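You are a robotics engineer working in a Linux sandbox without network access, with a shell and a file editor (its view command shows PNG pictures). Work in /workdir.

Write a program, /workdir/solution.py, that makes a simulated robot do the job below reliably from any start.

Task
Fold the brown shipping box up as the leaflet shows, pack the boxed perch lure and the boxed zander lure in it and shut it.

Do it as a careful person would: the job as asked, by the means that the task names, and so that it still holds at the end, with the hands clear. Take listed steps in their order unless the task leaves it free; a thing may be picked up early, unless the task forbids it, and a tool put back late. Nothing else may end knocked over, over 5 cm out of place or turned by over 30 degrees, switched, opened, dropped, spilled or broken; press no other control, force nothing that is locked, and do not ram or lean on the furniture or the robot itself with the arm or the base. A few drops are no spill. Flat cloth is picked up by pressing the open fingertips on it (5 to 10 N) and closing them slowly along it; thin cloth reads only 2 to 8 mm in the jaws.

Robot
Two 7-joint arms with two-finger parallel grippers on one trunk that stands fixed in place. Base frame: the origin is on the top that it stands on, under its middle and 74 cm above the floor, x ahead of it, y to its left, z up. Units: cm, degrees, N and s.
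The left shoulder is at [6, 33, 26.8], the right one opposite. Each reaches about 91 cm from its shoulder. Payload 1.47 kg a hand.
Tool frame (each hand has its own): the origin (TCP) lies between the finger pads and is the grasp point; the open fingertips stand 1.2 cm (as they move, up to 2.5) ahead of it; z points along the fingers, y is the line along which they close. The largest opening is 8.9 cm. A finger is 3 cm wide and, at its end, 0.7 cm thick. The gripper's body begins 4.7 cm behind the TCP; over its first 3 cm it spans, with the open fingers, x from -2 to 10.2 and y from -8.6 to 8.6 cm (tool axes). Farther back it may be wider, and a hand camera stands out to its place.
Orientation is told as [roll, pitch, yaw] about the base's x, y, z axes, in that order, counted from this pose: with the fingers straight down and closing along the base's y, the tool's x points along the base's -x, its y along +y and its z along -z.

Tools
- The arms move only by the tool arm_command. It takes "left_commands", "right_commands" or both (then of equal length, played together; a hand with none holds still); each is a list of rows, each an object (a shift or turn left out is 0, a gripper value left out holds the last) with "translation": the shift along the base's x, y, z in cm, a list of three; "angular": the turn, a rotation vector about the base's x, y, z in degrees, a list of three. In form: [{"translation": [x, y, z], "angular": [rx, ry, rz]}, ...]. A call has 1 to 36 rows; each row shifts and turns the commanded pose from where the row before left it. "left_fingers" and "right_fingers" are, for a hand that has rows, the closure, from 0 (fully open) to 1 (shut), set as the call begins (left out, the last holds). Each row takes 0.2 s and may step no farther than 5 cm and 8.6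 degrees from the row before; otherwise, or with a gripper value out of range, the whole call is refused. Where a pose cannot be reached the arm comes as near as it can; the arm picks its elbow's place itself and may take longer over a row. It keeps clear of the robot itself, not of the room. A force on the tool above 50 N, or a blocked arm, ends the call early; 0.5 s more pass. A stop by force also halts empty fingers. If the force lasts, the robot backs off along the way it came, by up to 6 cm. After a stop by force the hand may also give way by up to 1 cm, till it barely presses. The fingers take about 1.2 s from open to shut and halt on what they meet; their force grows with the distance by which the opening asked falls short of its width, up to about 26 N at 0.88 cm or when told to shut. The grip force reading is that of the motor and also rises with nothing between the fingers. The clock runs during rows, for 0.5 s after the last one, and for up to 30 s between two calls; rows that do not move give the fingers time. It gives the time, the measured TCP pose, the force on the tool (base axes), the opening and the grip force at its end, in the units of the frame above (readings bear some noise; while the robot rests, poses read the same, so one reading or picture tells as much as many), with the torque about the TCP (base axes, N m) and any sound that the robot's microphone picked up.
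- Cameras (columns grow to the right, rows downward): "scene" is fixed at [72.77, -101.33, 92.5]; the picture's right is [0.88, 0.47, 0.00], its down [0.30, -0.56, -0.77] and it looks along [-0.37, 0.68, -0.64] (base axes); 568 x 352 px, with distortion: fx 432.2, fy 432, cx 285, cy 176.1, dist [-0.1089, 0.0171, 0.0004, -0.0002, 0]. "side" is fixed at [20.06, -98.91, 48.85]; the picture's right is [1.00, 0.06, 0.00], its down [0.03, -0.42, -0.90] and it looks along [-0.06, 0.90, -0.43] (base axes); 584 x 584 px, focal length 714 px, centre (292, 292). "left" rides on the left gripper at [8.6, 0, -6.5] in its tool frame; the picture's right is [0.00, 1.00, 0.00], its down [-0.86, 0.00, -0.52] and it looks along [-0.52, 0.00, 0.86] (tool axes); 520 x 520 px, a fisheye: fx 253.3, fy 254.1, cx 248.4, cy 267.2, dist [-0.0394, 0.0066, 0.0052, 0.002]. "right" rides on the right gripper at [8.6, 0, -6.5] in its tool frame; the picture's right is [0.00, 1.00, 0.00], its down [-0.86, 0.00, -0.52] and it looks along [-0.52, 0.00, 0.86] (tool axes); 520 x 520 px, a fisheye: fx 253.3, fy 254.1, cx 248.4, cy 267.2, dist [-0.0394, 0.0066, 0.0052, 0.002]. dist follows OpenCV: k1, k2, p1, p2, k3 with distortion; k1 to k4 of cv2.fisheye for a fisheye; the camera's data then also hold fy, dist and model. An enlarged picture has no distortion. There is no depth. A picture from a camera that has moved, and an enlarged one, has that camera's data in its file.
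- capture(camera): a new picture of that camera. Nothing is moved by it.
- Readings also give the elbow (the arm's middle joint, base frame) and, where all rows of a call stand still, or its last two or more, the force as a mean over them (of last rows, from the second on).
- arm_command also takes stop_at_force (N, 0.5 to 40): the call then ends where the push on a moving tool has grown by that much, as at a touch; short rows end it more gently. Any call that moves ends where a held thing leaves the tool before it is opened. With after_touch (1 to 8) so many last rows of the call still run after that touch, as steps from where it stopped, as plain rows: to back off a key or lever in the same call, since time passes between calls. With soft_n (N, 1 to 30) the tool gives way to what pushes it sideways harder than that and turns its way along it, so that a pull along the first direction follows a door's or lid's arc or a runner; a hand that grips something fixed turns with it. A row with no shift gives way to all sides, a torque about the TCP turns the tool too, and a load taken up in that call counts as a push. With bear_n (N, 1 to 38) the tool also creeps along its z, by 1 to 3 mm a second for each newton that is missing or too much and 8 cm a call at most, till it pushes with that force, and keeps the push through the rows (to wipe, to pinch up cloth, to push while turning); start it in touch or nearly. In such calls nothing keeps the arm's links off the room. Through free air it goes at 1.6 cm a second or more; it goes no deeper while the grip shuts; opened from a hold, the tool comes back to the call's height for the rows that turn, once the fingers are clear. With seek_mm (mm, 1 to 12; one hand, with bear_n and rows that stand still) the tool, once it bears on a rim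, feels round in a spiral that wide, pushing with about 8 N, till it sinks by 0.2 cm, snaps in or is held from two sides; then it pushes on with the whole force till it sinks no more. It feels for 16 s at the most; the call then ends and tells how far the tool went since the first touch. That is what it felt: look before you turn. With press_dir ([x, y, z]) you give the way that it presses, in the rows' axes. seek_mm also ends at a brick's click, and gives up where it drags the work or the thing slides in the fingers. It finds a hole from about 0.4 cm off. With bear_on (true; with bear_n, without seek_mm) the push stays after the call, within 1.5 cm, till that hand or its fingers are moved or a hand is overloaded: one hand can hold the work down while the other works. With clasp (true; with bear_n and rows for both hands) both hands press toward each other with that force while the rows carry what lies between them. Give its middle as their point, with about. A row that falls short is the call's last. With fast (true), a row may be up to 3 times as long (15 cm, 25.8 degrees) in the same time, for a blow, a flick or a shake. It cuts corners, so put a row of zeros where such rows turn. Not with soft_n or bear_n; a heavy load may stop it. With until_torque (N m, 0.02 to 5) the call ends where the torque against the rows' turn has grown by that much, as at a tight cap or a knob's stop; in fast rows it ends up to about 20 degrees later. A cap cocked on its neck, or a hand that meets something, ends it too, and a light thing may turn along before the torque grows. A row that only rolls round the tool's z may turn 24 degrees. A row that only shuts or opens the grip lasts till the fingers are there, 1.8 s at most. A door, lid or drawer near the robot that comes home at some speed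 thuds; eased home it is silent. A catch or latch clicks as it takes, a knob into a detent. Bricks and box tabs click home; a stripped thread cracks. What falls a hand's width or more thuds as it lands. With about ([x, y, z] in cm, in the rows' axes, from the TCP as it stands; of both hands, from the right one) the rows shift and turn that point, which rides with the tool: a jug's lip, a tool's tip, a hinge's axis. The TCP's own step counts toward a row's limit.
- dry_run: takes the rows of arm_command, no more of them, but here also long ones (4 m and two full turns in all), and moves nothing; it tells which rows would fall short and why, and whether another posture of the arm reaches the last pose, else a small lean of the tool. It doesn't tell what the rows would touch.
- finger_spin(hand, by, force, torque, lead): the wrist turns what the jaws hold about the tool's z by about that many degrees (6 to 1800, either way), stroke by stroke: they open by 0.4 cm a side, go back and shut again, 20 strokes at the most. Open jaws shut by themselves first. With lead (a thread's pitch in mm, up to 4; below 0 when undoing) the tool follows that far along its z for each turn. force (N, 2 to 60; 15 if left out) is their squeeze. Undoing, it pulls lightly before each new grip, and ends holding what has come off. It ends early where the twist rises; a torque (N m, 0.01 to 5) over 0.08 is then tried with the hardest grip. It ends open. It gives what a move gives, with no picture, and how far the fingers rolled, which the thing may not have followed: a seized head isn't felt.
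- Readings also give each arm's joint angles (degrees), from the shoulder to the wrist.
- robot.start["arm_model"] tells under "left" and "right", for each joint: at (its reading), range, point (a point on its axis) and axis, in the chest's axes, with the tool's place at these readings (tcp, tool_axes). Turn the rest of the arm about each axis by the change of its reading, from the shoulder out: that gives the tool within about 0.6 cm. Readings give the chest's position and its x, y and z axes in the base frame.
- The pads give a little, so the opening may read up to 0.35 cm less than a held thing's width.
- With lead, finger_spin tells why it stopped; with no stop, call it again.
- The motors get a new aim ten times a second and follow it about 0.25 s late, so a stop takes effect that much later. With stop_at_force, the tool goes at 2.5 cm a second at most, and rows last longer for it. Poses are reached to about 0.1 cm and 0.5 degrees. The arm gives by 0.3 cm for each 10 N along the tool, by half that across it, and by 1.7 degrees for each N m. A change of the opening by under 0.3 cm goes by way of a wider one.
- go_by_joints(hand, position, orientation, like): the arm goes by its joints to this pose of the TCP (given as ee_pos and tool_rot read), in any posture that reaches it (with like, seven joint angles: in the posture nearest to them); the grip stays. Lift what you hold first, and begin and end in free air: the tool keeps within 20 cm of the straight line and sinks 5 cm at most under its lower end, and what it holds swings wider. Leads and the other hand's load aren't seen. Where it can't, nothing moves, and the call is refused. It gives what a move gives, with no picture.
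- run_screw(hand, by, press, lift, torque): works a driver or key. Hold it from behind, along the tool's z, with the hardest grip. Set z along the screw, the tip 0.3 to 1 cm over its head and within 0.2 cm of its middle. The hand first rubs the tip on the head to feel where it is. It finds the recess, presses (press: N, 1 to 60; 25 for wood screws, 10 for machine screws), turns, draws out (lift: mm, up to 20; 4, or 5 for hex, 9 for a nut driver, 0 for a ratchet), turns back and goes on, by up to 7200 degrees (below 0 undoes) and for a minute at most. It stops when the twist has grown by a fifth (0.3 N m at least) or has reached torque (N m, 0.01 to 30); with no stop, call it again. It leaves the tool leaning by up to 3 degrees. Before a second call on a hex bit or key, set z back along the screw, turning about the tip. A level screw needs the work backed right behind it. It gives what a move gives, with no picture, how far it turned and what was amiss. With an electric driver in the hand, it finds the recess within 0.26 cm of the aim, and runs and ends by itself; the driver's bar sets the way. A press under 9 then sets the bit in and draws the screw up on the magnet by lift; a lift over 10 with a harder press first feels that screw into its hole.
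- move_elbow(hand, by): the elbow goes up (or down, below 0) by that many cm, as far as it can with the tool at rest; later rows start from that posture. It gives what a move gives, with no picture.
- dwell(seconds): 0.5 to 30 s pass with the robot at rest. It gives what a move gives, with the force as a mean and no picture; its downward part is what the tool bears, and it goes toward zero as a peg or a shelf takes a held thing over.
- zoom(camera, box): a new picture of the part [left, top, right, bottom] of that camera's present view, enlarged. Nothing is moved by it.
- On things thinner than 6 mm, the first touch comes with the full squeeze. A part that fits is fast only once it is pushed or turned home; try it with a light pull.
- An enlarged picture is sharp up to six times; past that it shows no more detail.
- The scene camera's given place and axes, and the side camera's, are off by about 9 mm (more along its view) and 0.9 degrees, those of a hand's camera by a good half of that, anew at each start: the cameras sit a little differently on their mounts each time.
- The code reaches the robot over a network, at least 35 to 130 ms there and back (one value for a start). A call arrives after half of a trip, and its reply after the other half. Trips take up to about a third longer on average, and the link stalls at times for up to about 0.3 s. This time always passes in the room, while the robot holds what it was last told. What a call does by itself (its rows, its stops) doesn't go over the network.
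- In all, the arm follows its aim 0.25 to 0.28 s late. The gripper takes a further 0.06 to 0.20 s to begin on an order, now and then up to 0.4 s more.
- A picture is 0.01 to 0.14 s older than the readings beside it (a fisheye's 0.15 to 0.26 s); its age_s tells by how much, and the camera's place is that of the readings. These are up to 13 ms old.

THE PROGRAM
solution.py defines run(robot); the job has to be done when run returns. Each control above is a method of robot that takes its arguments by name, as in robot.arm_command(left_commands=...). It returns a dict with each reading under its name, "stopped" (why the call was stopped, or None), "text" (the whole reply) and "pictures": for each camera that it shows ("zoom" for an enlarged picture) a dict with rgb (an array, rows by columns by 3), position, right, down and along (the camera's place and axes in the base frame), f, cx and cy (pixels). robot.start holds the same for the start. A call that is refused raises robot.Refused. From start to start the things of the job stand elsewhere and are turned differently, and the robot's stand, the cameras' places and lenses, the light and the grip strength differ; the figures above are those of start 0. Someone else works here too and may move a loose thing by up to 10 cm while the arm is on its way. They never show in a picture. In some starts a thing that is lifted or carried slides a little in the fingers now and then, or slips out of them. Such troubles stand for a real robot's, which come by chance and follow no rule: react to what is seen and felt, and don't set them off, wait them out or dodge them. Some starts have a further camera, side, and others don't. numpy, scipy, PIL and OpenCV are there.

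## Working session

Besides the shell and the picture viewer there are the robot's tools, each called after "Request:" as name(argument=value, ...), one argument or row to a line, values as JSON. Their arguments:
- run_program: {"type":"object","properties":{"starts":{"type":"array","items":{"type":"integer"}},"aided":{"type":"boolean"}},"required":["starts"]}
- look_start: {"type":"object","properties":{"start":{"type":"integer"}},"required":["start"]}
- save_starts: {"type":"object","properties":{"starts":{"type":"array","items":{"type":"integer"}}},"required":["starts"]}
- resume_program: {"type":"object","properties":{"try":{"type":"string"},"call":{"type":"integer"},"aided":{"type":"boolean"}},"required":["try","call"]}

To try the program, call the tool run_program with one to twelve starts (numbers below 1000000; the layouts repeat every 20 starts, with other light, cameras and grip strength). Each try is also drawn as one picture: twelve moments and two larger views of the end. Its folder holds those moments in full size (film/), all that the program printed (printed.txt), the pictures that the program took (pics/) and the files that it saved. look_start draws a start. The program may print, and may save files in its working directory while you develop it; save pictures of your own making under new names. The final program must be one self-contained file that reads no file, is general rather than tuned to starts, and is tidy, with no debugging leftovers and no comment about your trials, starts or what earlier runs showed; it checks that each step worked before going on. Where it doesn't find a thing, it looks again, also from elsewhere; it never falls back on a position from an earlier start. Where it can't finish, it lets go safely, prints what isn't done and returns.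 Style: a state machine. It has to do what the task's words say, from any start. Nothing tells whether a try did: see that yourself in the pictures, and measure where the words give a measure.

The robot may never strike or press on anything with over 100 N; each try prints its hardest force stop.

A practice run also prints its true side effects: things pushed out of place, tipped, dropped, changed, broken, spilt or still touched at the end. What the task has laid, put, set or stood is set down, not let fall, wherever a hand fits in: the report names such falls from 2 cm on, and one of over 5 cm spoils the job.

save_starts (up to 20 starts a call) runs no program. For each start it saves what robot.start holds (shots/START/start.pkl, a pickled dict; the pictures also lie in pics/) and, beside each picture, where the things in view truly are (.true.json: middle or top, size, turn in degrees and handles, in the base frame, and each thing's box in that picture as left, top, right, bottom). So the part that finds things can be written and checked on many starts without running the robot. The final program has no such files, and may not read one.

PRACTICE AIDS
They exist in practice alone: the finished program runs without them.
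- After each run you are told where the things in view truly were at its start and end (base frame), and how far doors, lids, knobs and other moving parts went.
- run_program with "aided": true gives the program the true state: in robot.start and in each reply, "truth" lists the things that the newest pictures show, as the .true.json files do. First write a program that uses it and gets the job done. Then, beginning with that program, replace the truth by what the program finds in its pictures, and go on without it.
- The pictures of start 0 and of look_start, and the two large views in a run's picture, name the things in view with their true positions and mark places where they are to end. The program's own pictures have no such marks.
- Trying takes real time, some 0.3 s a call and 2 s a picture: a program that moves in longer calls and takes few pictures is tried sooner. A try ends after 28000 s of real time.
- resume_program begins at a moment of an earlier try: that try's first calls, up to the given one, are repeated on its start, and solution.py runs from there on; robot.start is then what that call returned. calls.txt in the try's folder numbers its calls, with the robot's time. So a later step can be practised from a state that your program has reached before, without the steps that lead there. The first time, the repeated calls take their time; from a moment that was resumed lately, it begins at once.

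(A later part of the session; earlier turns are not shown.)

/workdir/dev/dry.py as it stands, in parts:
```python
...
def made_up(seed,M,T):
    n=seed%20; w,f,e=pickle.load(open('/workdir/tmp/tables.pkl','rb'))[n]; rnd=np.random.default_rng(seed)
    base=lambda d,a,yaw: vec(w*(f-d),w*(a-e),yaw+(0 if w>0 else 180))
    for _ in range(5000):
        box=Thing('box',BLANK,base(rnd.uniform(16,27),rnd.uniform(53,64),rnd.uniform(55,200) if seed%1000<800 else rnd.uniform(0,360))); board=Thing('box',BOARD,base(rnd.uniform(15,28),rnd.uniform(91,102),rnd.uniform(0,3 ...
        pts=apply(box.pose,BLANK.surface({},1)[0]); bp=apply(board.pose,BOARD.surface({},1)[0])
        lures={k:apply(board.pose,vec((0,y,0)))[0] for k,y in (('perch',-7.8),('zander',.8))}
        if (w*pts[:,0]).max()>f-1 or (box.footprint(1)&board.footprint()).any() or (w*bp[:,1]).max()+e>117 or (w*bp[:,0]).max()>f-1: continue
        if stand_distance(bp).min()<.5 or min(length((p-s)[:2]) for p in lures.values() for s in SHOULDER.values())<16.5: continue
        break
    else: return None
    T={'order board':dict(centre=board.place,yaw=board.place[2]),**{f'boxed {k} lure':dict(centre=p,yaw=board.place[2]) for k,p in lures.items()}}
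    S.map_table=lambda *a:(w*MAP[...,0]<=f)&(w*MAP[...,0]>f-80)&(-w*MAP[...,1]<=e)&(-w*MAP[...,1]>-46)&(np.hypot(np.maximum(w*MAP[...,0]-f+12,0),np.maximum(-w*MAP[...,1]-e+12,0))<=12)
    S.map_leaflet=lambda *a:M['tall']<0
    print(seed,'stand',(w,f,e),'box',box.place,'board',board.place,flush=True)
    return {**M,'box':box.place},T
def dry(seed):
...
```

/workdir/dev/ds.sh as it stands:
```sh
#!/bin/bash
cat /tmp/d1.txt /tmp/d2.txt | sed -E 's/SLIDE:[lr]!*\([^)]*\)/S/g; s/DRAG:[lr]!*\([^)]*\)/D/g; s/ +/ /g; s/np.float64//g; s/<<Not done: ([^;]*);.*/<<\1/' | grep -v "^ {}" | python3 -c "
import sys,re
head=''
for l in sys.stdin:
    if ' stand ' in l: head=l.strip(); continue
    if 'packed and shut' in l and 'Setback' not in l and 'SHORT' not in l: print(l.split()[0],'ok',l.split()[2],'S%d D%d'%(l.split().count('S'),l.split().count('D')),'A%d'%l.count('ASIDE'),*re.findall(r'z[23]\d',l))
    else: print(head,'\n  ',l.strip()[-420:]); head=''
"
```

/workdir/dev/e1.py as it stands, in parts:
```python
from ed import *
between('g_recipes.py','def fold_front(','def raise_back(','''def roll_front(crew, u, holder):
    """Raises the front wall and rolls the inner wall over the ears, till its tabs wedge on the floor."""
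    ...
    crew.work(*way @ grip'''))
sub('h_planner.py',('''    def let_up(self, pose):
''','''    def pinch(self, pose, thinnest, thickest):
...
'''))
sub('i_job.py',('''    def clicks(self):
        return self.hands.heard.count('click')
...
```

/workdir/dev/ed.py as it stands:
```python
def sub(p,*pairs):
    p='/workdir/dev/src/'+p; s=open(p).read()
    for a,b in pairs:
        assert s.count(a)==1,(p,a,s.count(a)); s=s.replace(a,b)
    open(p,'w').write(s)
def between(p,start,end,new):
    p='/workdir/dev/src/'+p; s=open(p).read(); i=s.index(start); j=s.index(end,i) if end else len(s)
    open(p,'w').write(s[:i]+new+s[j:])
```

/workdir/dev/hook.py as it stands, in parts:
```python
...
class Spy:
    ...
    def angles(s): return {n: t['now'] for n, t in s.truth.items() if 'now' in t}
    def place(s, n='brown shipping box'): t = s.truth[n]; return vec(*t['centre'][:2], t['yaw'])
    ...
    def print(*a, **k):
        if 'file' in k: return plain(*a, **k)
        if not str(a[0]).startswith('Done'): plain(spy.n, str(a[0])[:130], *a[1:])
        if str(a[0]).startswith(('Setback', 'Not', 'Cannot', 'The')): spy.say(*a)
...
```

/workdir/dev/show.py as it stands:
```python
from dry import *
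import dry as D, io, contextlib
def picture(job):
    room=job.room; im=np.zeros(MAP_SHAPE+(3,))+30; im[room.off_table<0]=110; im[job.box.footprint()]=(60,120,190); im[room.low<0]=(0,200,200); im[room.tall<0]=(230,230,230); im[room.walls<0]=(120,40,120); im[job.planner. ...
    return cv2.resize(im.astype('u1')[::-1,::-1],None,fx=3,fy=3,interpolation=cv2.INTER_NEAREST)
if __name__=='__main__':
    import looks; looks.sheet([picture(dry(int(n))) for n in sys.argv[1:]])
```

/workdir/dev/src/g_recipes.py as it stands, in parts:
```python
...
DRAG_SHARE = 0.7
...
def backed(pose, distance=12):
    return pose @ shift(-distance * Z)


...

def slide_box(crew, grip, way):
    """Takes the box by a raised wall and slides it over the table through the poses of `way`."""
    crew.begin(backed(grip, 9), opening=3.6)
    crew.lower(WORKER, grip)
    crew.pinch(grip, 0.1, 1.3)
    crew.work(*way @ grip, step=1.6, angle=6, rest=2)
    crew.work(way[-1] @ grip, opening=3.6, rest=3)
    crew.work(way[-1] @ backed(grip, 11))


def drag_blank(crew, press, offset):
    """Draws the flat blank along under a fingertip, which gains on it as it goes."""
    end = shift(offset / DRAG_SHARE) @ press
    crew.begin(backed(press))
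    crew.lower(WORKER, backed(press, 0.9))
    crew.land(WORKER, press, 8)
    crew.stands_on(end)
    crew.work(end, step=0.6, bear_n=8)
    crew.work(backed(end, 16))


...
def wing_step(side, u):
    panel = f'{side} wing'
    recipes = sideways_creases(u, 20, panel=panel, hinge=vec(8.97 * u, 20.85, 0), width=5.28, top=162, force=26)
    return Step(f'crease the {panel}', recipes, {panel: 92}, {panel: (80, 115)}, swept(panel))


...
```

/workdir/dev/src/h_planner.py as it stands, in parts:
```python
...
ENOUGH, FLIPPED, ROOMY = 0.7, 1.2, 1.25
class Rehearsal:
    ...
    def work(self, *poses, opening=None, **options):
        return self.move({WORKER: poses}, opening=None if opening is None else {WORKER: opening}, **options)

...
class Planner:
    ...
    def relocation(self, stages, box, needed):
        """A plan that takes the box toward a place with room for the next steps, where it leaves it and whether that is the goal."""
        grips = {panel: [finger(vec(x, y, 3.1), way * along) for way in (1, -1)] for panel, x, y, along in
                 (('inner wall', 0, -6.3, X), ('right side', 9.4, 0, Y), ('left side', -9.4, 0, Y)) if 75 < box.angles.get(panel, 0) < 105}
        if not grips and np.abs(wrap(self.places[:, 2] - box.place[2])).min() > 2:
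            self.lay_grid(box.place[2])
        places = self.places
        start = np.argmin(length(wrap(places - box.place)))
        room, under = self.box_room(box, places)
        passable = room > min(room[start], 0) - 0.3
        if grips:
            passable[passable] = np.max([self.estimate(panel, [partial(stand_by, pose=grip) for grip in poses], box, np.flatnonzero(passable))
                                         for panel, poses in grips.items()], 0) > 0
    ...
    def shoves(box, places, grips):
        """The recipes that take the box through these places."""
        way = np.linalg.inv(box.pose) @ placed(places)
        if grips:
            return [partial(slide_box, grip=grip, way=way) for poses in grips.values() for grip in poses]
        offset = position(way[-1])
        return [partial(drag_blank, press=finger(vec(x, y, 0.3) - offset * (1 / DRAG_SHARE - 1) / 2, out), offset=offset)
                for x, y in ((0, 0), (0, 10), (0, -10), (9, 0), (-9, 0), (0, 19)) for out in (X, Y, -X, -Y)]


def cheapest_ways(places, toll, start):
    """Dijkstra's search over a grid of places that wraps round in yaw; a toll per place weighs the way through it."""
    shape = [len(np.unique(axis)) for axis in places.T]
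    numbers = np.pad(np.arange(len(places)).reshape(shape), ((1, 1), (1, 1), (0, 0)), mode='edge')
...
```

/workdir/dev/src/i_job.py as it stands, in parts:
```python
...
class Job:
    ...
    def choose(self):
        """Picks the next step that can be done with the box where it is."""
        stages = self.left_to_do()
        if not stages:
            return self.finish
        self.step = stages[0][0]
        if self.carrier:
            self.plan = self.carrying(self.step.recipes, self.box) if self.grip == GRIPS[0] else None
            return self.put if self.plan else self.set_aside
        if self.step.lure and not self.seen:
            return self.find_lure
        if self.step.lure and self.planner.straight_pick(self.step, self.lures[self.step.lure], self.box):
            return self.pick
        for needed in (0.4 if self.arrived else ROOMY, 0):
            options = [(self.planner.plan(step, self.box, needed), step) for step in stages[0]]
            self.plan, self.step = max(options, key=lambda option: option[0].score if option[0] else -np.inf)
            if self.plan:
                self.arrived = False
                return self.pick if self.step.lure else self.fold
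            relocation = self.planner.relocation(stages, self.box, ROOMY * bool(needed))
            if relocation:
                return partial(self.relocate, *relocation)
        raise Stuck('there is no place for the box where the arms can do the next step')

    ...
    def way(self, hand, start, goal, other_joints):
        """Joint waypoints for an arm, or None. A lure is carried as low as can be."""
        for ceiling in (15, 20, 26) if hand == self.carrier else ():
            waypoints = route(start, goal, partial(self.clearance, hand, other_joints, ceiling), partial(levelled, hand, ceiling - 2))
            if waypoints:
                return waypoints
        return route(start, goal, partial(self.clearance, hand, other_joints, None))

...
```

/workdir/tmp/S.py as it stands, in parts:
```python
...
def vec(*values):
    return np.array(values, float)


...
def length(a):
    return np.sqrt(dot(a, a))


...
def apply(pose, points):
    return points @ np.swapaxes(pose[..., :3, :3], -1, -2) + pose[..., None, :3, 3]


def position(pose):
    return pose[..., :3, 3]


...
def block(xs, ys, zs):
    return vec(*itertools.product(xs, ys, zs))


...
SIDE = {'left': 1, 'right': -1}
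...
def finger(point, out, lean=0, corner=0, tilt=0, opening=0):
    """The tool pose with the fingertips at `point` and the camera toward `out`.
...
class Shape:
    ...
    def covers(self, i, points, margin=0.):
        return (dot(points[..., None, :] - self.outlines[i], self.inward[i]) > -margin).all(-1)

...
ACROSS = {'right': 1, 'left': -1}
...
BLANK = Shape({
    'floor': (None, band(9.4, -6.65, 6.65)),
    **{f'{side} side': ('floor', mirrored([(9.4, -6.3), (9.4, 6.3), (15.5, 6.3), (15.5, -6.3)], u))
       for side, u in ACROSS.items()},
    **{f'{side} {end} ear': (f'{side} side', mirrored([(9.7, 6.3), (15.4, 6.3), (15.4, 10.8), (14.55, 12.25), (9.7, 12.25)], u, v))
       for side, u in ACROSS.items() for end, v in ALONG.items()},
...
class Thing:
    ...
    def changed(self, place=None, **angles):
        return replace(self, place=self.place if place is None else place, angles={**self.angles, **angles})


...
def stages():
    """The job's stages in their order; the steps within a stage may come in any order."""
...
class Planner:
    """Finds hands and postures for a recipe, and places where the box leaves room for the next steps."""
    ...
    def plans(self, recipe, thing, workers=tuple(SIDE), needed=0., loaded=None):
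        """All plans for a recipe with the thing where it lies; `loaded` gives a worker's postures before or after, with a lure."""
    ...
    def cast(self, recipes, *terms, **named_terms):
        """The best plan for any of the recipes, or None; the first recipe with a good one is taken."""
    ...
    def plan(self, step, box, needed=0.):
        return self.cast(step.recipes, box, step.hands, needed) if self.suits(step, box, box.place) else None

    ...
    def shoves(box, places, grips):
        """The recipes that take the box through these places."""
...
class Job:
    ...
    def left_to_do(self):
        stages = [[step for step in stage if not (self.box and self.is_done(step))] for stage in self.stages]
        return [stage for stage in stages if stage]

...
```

View /workdir/tmp/a.png

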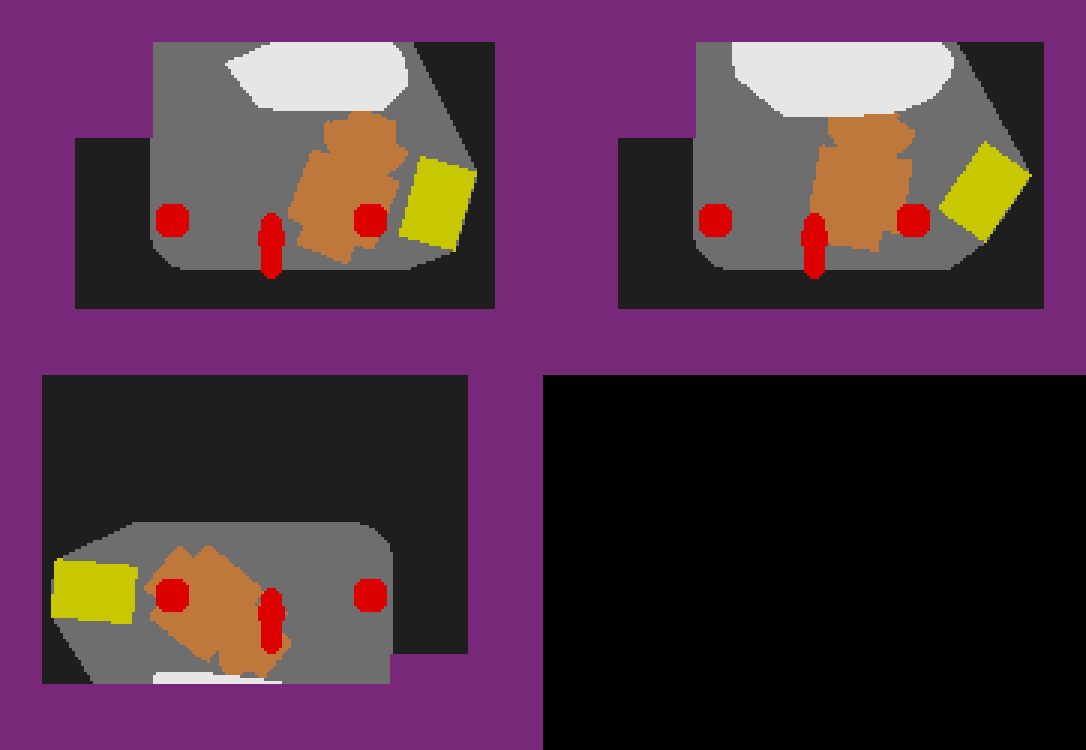

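```bash
cd /workdir/dev; cat > t_.py <<'E'
from show import *
with contextlib.redirect_stdout(io.StringIO()):
    rel=Planner.relocation; Planner.relocation=lambda *a:None
    job=dry(158); Planner.relocation=rel
P=job.planner; box=job.box; stages=job.left_to_do()
for x,y in ((21,12),(21,9),(21,6),(21,3),(21,0),(21,-3),(21,-6),(21,-9),(18,9),(18,6),(18,3),(18,-3),(18,-6)):
    pl=P.plan(stages[0][1],box.changed(vec(x,y,box.place[2])),0.5); print((x,y),pl and round(pl.score,1),end='; ')
print()
for off in ((3,0),(3,-3),(6,-6),(9,-9),(12,-12),(0,-3)):
    ok=[]
    for r in P.shoves(box,(box.place+(*off,0))[None],{}):
        pl=P.cast([r],box)
        if pl: ok.append((position(r.keywords['press'])[:2].round().tolist(),pl.hands[0][0],round(pl.score,1)))
    print(off,ok)
for pt in ((-9,0),(-12,0),(-12,9),(-12,-9),(0,-16),(-7,-16),(-7,10)):
    print(pt,apply(box.pose,vec((*pt,0)))[0],[[bool(list(P.plans(partial(stand_by,pose=finger(vec(*pt,z),o)),box,[h]))) for z in (.3,12)] for h in SIDE for o in (X,Y,-X,-Y)])
E
timeout 500 python3 t_.py
```

```text
(21, 12) 3.4; (21, 9) 3.5; (21, 6) 4.7; (21, 3) 5.2; (21, 0) 5.5; (21, -3) 5.1; (21, -6) 5.9; (21, -9) 5.5; (18, 9) 3.0; (18, 6) 3.1; (18, 3) 2.4; (18, -3) 5.6; (18, -6) 4.9; 
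(3, 0) []
(3, -3) []
(6, -6) []
(9, -9) []
(12, -12) []
(0, -3) []
(-9, 0) [10.4 15.9  0. ] [[True, True], [True, True], [True, True], [True, True], [True, False], [True, False], [True, False], [True, False]]
(-12, 0) [12.7 14.1  0. ] [[True, True], [True, True], [True, True], [True, True], [True, True], [True, True], [True, True], [True, True]]
(-12, 9) [7.1 7.  0. ] [[False, True], [False, False], [False, True], [False, True], [False, False], [False, False], [False, False], [False, False]]
(-12, -9) [18.3 21.1  0. ] [[False, False], [True, True], [True, True], [True, True], [False, False], [True, True], [True, True], [True, True]]
(0, -16) [13.3 34.1  0. ] [[False, False], [False, False], [False, False], [False, False], [False, False], [False, False], [False, False], [False, False]]
(-7, -16) [18.8 29.7  0. ] [[False, False], [False, True], [False, False], [False, True], [False, False], [False, False], [False, False], [False, True]]
(-7, 10) [2.5 9.4 0. ] [[False, True], [False, False], [False, True], [True, True], [False, False], [False, False], [False, False], [False, False]]
```

```bash
cd /workdir/dev; cat > /tmp/e.py <<'E'
from ed import *
sub('h_planner.py',
("""        grips = {panel: [finger(vec(x, y, 3.1), way * along) for way in (1, -1)] for panel, x, y, along in
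                 (('inner wall', 0, -6.3, X), ('right side', 9.4, 0, Y), ('left side', -9.4, 0, Y)) if 75 < box.angles.get(panel, 0) < 105}
""","""        grips = handles(box)
"""),
("""        offset = position(way[-1])
        return [partial(drag_blank, press=finger(vec(x, y, 0.3) - offset * (1 / DRAG_SHARE - 1) / 2, out), offset=offset)
                for x, y in ((0, 0), (0, 10), (0, -10), (9, 0), (-9, 0), (0, 19)) for out in (X, Y, -X, -Y)]
""","""        offset = position(way[-1])
        slip = offset * (1 / DRAG_SHARE - 1)
        spots = block(range(-12, 13, 4), range(-16, 25, 4), [0.3])
        pads = spots[:, None, None] + np.multiply.outer((-0.5, 0, 0.5), slip)[:, None] + block((-2.2, 2.2), (-2.2, 2.2), [0])
        spots = spots[np.any([BLANK.covers(i, pads, 0.4) for i in range(len(BLANK.names))], 0).all((1, 2))]
        handiest = np.argsort(length(apply(box.pose, spots + offset / 2) - 26 * X))[:6]
        return [partial(drag_blank, press=finger(spot - slip / 2, out), offset=offset) for spot in spots[handiest] for out in (X, Y, -X, -Y)]
"""))
sub('g_recipes.py',
("""def slide_box(crew, grip, way):""",'''def handles(box):
    """The grips on each upright wall by which the box can be slid; failing those, on an upright wing."""
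    walls = [('inner wall', 0, -6.3, X), *((f'{side} side', 9.4 * u, 0, Y) for side, u in ACROSS.items())]
    wings = [(f'{side} wing', 8.97 * u, 20.6, Y) for side, u in ACROSS.items()]
    walls, wings = ({panel: [finger(vec(x, y, 3.1), way * along) for way in (1, -1)]
                     for panel, x, y, along in panels if 75 < box.angles.get(panel, 0) < 105} for panels in (walls, wings))
    return walls or wings


def slide_box(crew, grip, way):'''),
("crew.work(backed(end, 16))","crew.work(backed(end, 13))"))
sub('i_job.py',
("""        for needed in (0.4 if self.arrived else ROOMY, 0):
            options = [(self.planner.plan(step, self.box, needed), step) for step in stages[0]]
""","""        # A flat blank can only be shifted. Where that does not help, a wing is creased early, to turn the blank by.
        agendas = [stages] + [[[wing_step(side, u)]] for side, u in ACROSS.items() if not handles(self.box)]
        for agenda, needed in itertools.product(agendas, (0.4 if self.arrived else ROOMY, 0)):
            options = [(self.planner.plan(step, self.box, needed), step) for step in agenda[0]]
"""),
("relocation = self.planner.relocation(stages, self.box, ROOMY * bool(needed))","relocation = self.planner.relocation(agenda, self.box, ROOMY * bool(needed))"))
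E
PYTHONPATH=. python3 /tmp/e.py; sed -i "s/if stand_distance(bp).min()<.5 or/if (box.footprint()\&(M['tall']<-1)).any() or stand_distance(bp).min()<.5 or/" dry.py
(timeout 520 python3 dry.py 105 136 158  > /tmp/d1.txt 2>&1 & timeout 520 python3 dry.py 176 178 174 173 > /tmp/d2.txt 2>&1; wait); cat /tmp/d1.txt | sed 's/np.float64//g' | cut -c1-700; ./ds.sh
```

```text
105 stand ((-1.0), (10.0), 40) box [ 13.  -23.9 249. ] board [ 11.6 -55.4 254.2]
105 cpu 83s robot 1164s calls 427 pics 138 DRAG:l(9,-12,-111) DRAG:l(9,0,-111) DRAG:l(9,12,-111) rw:r SLIDE:l(18,-3,-51) rs:r SLIDE:l!(24,15,99) SLIDE:l!(30,21,109) SLIDE:r(24,12,79) ls:r lfei:r rfei:l! SLIDE:l(36,21,109) lbei:r SLIDE:l(21,6,49) SLIDE:r(27,6,-1) rbei:l! SLIDE:l!(30,3,159) fwo:l fw:l SLIDE:l(42,18,129) lw:r f:r SLIDE:l(30,-3,179) bw:r pick:r! pl:r! z24/2.4s pick:r! zl:r! z24/2.5s l:r <<The box is folded, packed and shut.>> 
     {}
136 stand ((-1.0), (10.0), 40) box [ 13.2 -14.9 374. ] board [ 17.3 -52.3 445.9]
136 cpu 80s robot 1119s calls 413 pics 122 rs:l! SLIDE:l!(15,0,104) ls:r rfei:l! SLIDE:l(21,3,174) lbei:r!! lfei:l!! SLIDE:l(15,-3,84) SLIDE:r(24,-9,14) rbei:l! fwo:r!! fw:r! rw:l SLIDE:l(27,-12,-6) f:l! SLIDE:l(24,6,174) SLIDE:l(12,-15,-96) lw:l SLIDE:l(24,0,-176) bw:r pick:r! pl:r! z18/0.9s pick:r! zl:r! z18/1.1s SLIDE:r(27,-9,-176) l:r <<The box is folded, packed and shut.>> 
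     {}
158 stand ((1.0), (30.0), 40) box [  3.3  21.6 141.3] board [  7.3  59.2 354.8]
158 cpu 70s robot 1109s calls 405 pics 130 DRAG:l!(6,15,141) DRAG:l!(18,3,141) DRAG:l(21,-3,141) ls:r SLIDE:l(24,-6,91) rs:l rfei:l lfei:r! SLIDE:l(21,-6,-59) lbei:l rbei:r SLIDE:l(24,-3,11) fwo:r! fw:r! SLIDE:l(15,-12,-39) rw:r SLIDE:l(18,9,-79) SLIDE:r(18,15,-119) SLIDE:r(18,12,-149) lw:l f:r SLIDE:r(24,0,-169) bw:r pick:l! pl:l z19/1.1s pick:l! zl:l! z13/0.4s l:r! <<The box is folded, packed and shut.>> 
     {'own': (-0.7, 'crease the flap', True)}
105 ok 83s S10 D3 A0 z24 z24
136 ok 80s S9 D0 A0
158 ok 70s S8 D3 A0
158 stand ((1.0), (30.0), 40) box [ 3.3 21.6 141.3] board [ 7.3 59.2 354.8] 
   {'own': (-0.7, 'crease the flap', True)}
176 ok 76s S8 D1 A0
178 ok 81s S10 D1 A0
174 ok 73s S8 D1 A0
173 ok 68s S9 D0 A0
```

```bash
cd /workdir; ls; ls dev; wc -l dev/src/*.py; cat dev/build.sh; cat dev/hook.py
```

```text
__pycache__
dev
pics
runs
shots
solution.py
start0
tmp
build.sh
dry.py
ds.sh
e1.py
e10.py
e11.py
e12.py
e13.py
e14.py
e15.py
e16.py
e17.py
e18.py
e19.py
e2.py
e20.py
e21.py
e22.py
e23.py
e24.py
e25.py
e26.py
e3.py
e4.py
e5.py
e6.py
e7.py
e8.py
e9.py
ed.py
f1.py
f2.py
f3.py
f4.py
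f5.py
f6.py
fake.py
g1.py
g2.py
g3.py
hook.py
ik.py
k1.py
kin.py
lay.py
lg.sh
lib.py
looks.py
mk.sh
mkonly.sh
mkroom.py
offline.py
p1.py
p10.py
p11.py
p12.py
p13.py
p14.py
p15.py
p2.py
p3.py
p4.py
p5.py
p6.py
p7.py
p8.py
p9.py
q1.py
q2.py
r1.py
r2.py
r3.py
r4.py
rebuild.py
s1.py
show.py
sim.py
sm.sh
src
survey.py
t1.py
t2.py
t3.py
t_.py
v1.py
v10.py
v11.py
v2.py
v3.py
v4.py
v5.py
v6.py
v7.py
v8.py
v9.py
vis0.py
w1.py
w10.py
w11.py
w2.py
w3.py
w4.py
w5.py
w6.py
w7.py
w8.py
w9.py
x1.py
x2.py
x3.py
x4.py
x5.py
xh.py
   152 dev/src/a_geometry.py
   267 dev/src/b_arm.py
   101 dev/src/c_room.py
   123 dev/src/d_things.py
   342 dev/src/e_sight.py
    62 dev/src/f_survey.py
   374 dev/src/g_recipes.py
   318 dev/src/h_planner.py
   411 dev/src/i_job.py
  2150 total
#!/bin/bash
cd /workdir; python3 - "$@" <<'P'
import sys,glob
open('solution.py','w').write('\n\n'.join(open(f).read().strip('\n')+'\n' for f in sorted(glob.glob('dev/src/*.py'))+sys.argv[1:]))
P
python3 -m py_compile solution.py && wc -l solution.py
import pickle, time, os
np.set_printoptions(precision=1, suppress=True, linewidth=200)
CHEAT = False
NAMES = {'lid flap': 'flap', 'right lid wing': 'right wing', 'left lid wing': 'left wing'}
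def short(n): return n if n in ('lid', 'flap') else ''.join(w[0] for w in n.split())
class Spy:
    def __init__(s, robot):
        s.r, s.start, s.Refused, s.truth, s.n, s.job, s.clock = robot, robot.start, robot.Refused, {}, 0, None, 0
        s.log = open('log.txt', 'w'); s.note(robot.start); s.last = robot.start; s.looks = 0; s.frame = np.eye(4)
    def note(s, r):
        s.clock = r.get('clock', s.clock)
        for t in r.get('truth') or []:
            n = t['name'].replace('brown shipping box ', ''); s.truth[NAMES.get(n, n)] = t
    def say(s, *a): print(f'{s.n:3d} {s.clock:5.0f}', *a, file=s.log, flush=True)
    def angles(s): return {n: t['now'] for n, t in s.truth.items() if 'now' in t}
    def place(s, n='brown shipping box'): t = s.truth[n]; return vec(*t['centre'][:2], t['yaw'])
    def __getattr__(s, tool):
        def call(**k):
            before = s.last
            try: r = getattr(s.r, tool)(**k)
            except s.Refused as e: s.n += 1; s.say(tool, 'REFUSED', e, *[f'{a}={np.round(v, 1).tolist()}' for a, v in k.items() if a in ('position', 'orientation', 'like')]); s.refused = k; raise
            s.n += 1; s.note(r)
            if tool in ('arm_command', 'go_by_joints', 'dwell'):
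                hs = [h for h in SIDE if h + '_commands' in k or k.get('hand') == h or tool == 'dwell']; out = ''
                frame = np.linalg.inv(s.frame); s.last = r
                for h in SIDE:
                    F = frame[:3, :3] @ vec(*r[h + '_force']); pose = shift(vec(*r[h + '_ee_pos']))
                    pose[:3, :3] = Rotation.from_euler('xyz', r[h + '_tool_rot'], degrees=True).as_matrix(); o = float(np.clip(r[h + '_opening'], 0, 8.9))
                    tip = position(frame @ backed(pose @ FINGERS_DOWN, -tip_ahead(o)))
                    if h in hs and tool != 'dwell' or length(F) > 2.5: out += f' {h[0]}{"*" * (h in hs)} tip{tip} F{F} o{o:.1f}'
                    if tool == 'arm_command' and h in hs:
                        q0, q1 = vec(*before[h + '_joint angles']), vec(*r[h + '_joint angles']); way = [tool_pose(h, q0)]
                        for row in k[h + '_commands']: way.append(moved(way[-1], vec(*row['translation']), vec(*row.get('angular', [0, 0, 0]))))
                        if r['stopped']: way = [way[0], tool_pose(h, q1)]
                        dev = np.abs(follow(h, q0[None], way[::3] + way[-1:])[0, -1] - q1).max()
                        if dev > 6: out += f' DEV{dev:.0f} q{np.round(q1).astype(int)} mutual{ball_gaps(arm_balls(h, q0), arm_balls(OTHER[h], vec(*r[OTHER[h] + "_joint angles"])), slice(0, 12)).min():.1f}'
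                    if tool == 'go_by_joints' and h in hs: out += f' q{np.round(r[h + "_joint angles"]).astype(int)} dq{np.abs(vec(*r[h + "_joint angles"]) - k["like"]).max():.0f}'
                extra = [l for l in r['text'].split('\n') if not l.startswith(('left_', 'right_', 'chest', 'clock', 'truth')) and len(l) < 400 and l.strip()]
                s.say(tool[:3], *[f'{a}={k[a]}' for a in ('stop_at_force', 'bear_n') if a in k], out, r.get('heard') or '', *[e[:150] for e in extra[:4] if 'allow a turn' not in e] * (bool(r['stopped']) and 'as was asked' not in r['stopped'] or 'reach' in r['text']), '(touch)' * ('as was asked' in str(r['stopped'])))
            if tool == 'dry_run' and 'fall short' in r['text']: s.say('dry_run', r['text'][:500])
            return r
        return call
def watched(robot):
    spy = Spy(robot); job = spy.job = Job(spy); look, measure, prepare, find = job.eyes.look, job.eyes.measure, job.prepare, job.eyes.find
    def state():
        lures = ' '.join(f'{n[0]}{np.round(spy.truth[k]["centre"], 1).tolist()}{spy.truth[k]["yaw"]:.0f}' for n in ('perch', 'zander') if (k := f'boxed {n} lure') in spy.truth and job.step and job.step.lure)
        return f'{spy.place()} ' + ' '.join(f'{short(n)}={a:.0f}' for n, a in sorted(spy.angles().items()) if abs(a) > 1.5) + ' ' + lures if 'brown shipping box' in spy.truth else ''
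    def my_look(*cameras):
        P = look(*cameras); spy.looks += 1
        shots = [(p.hand, {k: (cv2.imencode('.png', np.asarray(v))[1] if k == 'rgb' else v) for k, v in p.shot.items()}) for p in P]
        pickle.dump(dict(shots=shots, reading={k: v for k, v in job.hands.reading.items() if k != 'pictures'}, truth=dict(spy.truth), errors=dict(job.eyes.errors), colour=job.eyes.table_colour,
                         box=job.box and (job.box.place, dict(job.box.angles)), step=job.step and job.step.name, call=spy.n, carrier=job.carrier), open(f'look{spy.looks:03d}.pkl', 'wb'))
        spy.say(f'look{spy.looks}', state()); return P
    def my_measure(thing, P, states):
        got, lead = measure(thing, P, states); true = spy.angles(); off = max(abs(got.angles[n] - true.get(n, got.angles[n])) for n in states[0])
        line = 'measure ' + ' '.join(f'{short(n)} {got.angles[n]:.0f}/{true.get(n, np.nan):.0f}' for n in states[0]) + f' lead {lead:.0f}' + ' OFF' * bool(off > 8); spy.say(line)
        if off > 8: print('   ', line)
        return got, lead
    def my_find(thing, P):
        got = find(thing, P); n = 'brown shipping box' if thing.shape is BLANK else f'boxed {thing.name} lure'
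        if n not in spy.truth: spy.say('find', thing.name, got and got.place, 'no truth'); return got
        true = replace(thing, place=spy.place(n), level=0 if thing.shape is BLANK else spy.truth[n]['centre'][2] - 1)
        if got is None: spy.say('LOST', thing.name, 'true quality %.2f %d' % job.eyes.quality(true, P)); bad = True
        else:
            e = wrap(got.place - true.place); e[2] = e[2] if thing.shape is BLANK else (e[2] + 90) % 180 - 90; bad = length(e[:2]) > .6 or abs(e[2]) > 3
            spy.say('track', thing.name, 'moved', wrap(got.place - thing.place), 'error', e, f'{got.level - true.level:.1f}', 'quality %.2f %d' % job.eyes.quality(got, P), 'BIG' * bool(length(e[:2]) > .4 or abs(e[2]) > 1.6))
        if CHEAT and bad and thing.shape is CARD:
            spy.say('CHEATED'); true.place[2] = thing.place[2] + (true.place[2] - thing.place[2] + 90) % 180 - 90; return true
        return got
    def my_prepare(plan, thing):
        if plan:
            f = getattr(plan.recipe, 'func', plan.recipe).__name__
            rank = [i for i, r in enumerate(job.step.recipes) if r is plan.recipe] if job.step else ''
            line = f'PLAY {f} {job.step.name if job.step else ""} {rank} {plan.hands[0]} {"".join("!" if j[5] < 0 else "." for j in plan.joints)} at {thing.place} score {plan.score:.1f} cpu {time.process_time():.0f}'
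            spy.say(line); spy.frame = thing.pose
        return prepare(plan, thing)
    job.eyes.look, job.eyes.measure, job.prepare, job.eyes.find = my_look, my_measure, my_prepare, my_find
    if spy.clock > 5:
        search = job.eyes.search
        for c in ('left', 'right', 'scene'): job.hands.call('capture', camera=c)
        job.withdraw()
        def my_search(thing, *a): return search(thing.changed(**spy.angles()) if thing.shape is BLANK and job.box is None else thing, *a)
        job.eyes.search = my_search; job.hands.heard = 'click' * (spy.angles().get('wall top', 0) > 79)
        job.packed = {n for n in ('perch', 'zander') if f'boxed {n} lure' in spy.truth and length(spy.place(f'boxed {n} lure')[:2] - spy.place()[:2]) < 6}
    global print
    plain = print
    def print(*a, **k):
        if 'file' in k: return plain(*a, **k)
        if not str(a[0]).startswith('Done'): plain(spy.n, str(a[0])[:130], *a[1:])
        if str(a[0]).startswith(('Setback', 'Not', 'Cannot', 'The')): spy.say(*a)
    return spy, job
LIMIT = 8
def ADJUST(job): pass
def run(robot):
    spy, job = watched(robot); count = job.count; ADJUST(job)
    def limited(what, limit):
        if job.tries['recover'] + len(job.planner.failed) >= LIMIT: raise Stuck('dev limit')
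        count(what, limit)
    job.count = limited
    try: job.run(); job.eyes.look()
    except Exception:
        import traceback; spy.say(traceback.format_exc()); print('CRASH', traceback.format_exc()[-500:])
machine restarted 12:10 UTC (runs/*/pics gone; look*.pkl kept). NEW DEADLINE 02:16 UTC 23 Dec
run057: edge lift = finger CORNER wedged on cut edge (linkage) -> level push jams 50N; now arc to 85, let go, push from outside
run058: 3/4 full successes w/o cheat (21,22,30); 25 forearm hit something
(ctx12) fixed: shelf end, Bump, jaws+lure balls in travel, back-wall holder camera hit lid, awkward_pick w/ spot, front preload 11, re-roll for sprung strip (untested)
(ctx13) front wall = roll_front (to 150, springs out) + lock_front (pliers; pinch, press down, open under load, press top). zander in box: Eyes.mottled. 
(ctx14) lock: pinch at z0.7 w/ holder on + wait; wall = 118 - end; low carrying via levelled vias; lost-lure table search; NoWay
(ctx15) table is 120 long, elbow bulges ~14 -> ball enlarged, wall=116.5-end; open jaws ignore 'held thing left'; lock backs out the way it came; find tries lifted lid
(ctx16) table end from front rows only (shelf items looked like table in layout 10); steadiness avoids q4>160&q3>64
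```

```bash
cd /workdir; cat dev/src/f_survey.py
```

```text
# ---------------------------------------------------------------- mapping the table

# How far the walls are from the table's free end and free edge, and the shelves from that edge, less a margin.
TABLE_LENGTH, TABLE_DEPTH, SHELF_SETBACK = 116.5, 75, 43


def disc(radius):
    return cv2.getStructuringElement(cv2.MORPH_ELLIPSE, (2 * radius + 1,) * 2)


def hull(cells):
    result = np.zeros(MAP_SHAPE, np.uint8)
    if cells.any():
        cv2.fillConvexPoly(result, cv2.convexHull(np.argwhere(cells)[:, ::-1].astype(np.int32)), 1)
    return result > 0


def map_table(eyes, pictures, things, walled):
    """The bare table is the patch of its own colour round the robot's feet.

    The wall at one end looks much like it, and a lamp tints the other end.
    """
    outward = -walled * MAP[..., 1]
    bare = ndimage.binary_opening(eyes.evidence('table', pictures, 0, np.clip(outward / 400, 0, 0.15)) > 0.3, disc(1)) & (outward > -46)
    feet = segment_distance(MAP, SHOULDER['left'] * (1, 1, 0), SHOULDER['right'] * (1, 1, 0)) < 6
    labels = ndimage.label(bare | feet | things)[0]
    return (labels == labels[feet][0]) & (bare | feet)


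def map_leaflet(pictures, free):
    """The leaflet stands on, or hides, the largest patch of cells that the pictures show as covered with print."""
    printed = np.zeros(MAP_SHAPE, bool)
    for picture in pictures:
        lines = cv2.dilate(cv2.morphologyEx(picture.bright, cv2.MORPH_BLACKHAT, disc(3)), disc(2))
        values, shown = picture.at(lines * cv2.erode(picture.clear, disc(4), borderValue=0), MAP)
        printed |= shown & free & (values > 0.17)
    labels, count = ndimage.label(ndimage.binary_dilation(printed, disc(5)))
    sizes = np.bincount(labels[printed], minlength=count + 1)
    return ndimage.binary_dilation(hull(printed & (labels == sizes.argmax()) & (sizes.max() > 60)), np.ones((1, 7)))


def chart(room, eyes, pictures, box, board):
    """Enters the table's edge, the leaflet, the board, the walls and the shelves into the room's maps.

    Walls run along the table's rear and along the end where the board lies. At the other end, shelves stand beside its rear half.
    """
    things, walled = box.footprint(3) | board.footprint(3), np.sign(board.place[1])
    frontward, outward = walled * MAP[..., 0], -walled * MAP[..., 1]
    bare = map_table(eyes, pictures, things, walled)
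    rearward = frontward[bare & (outward < 38)].max() - frontward
    front_half = bare & (rearward < SHELF_SETBACK)
    end = np.percentile(np.where(front_half, outward, 0).max(1)[front_half.any(1)], 80)
    table = hull(bare & (outward <= end) | board.footprint())
    feet = np.min([length((MAP - shoulder)[..., :2]) for shoulder in SHOULDER.values()], 0) < 11
    room.off_table = signed_distance(table)
    middle = ndimage.binary_erosion(table, disc(2)) & (np.abs(MAP[..., 1]) < 44)
    room.tall = signed_distance(map_leaflet(pictures, middle & ~things & ~feet))
    room.low, room.leaning = signed_distance(board.footprint()), -0.42 * walled * X
    shelves = (outward > max(end - 1, 38)) & (rearward > SHELF_SETBACK)
    corner = np.max(-outward[room.low < 0])
    wall = max(room.span[int(walled < 0)], np.clip(TABLE_LENGTH - end, corner + 1, corner + 6))
    room.enclose(*(wall, 65)[::int(walled)], shelves | (rearward > TABLE_DEPTH))
```

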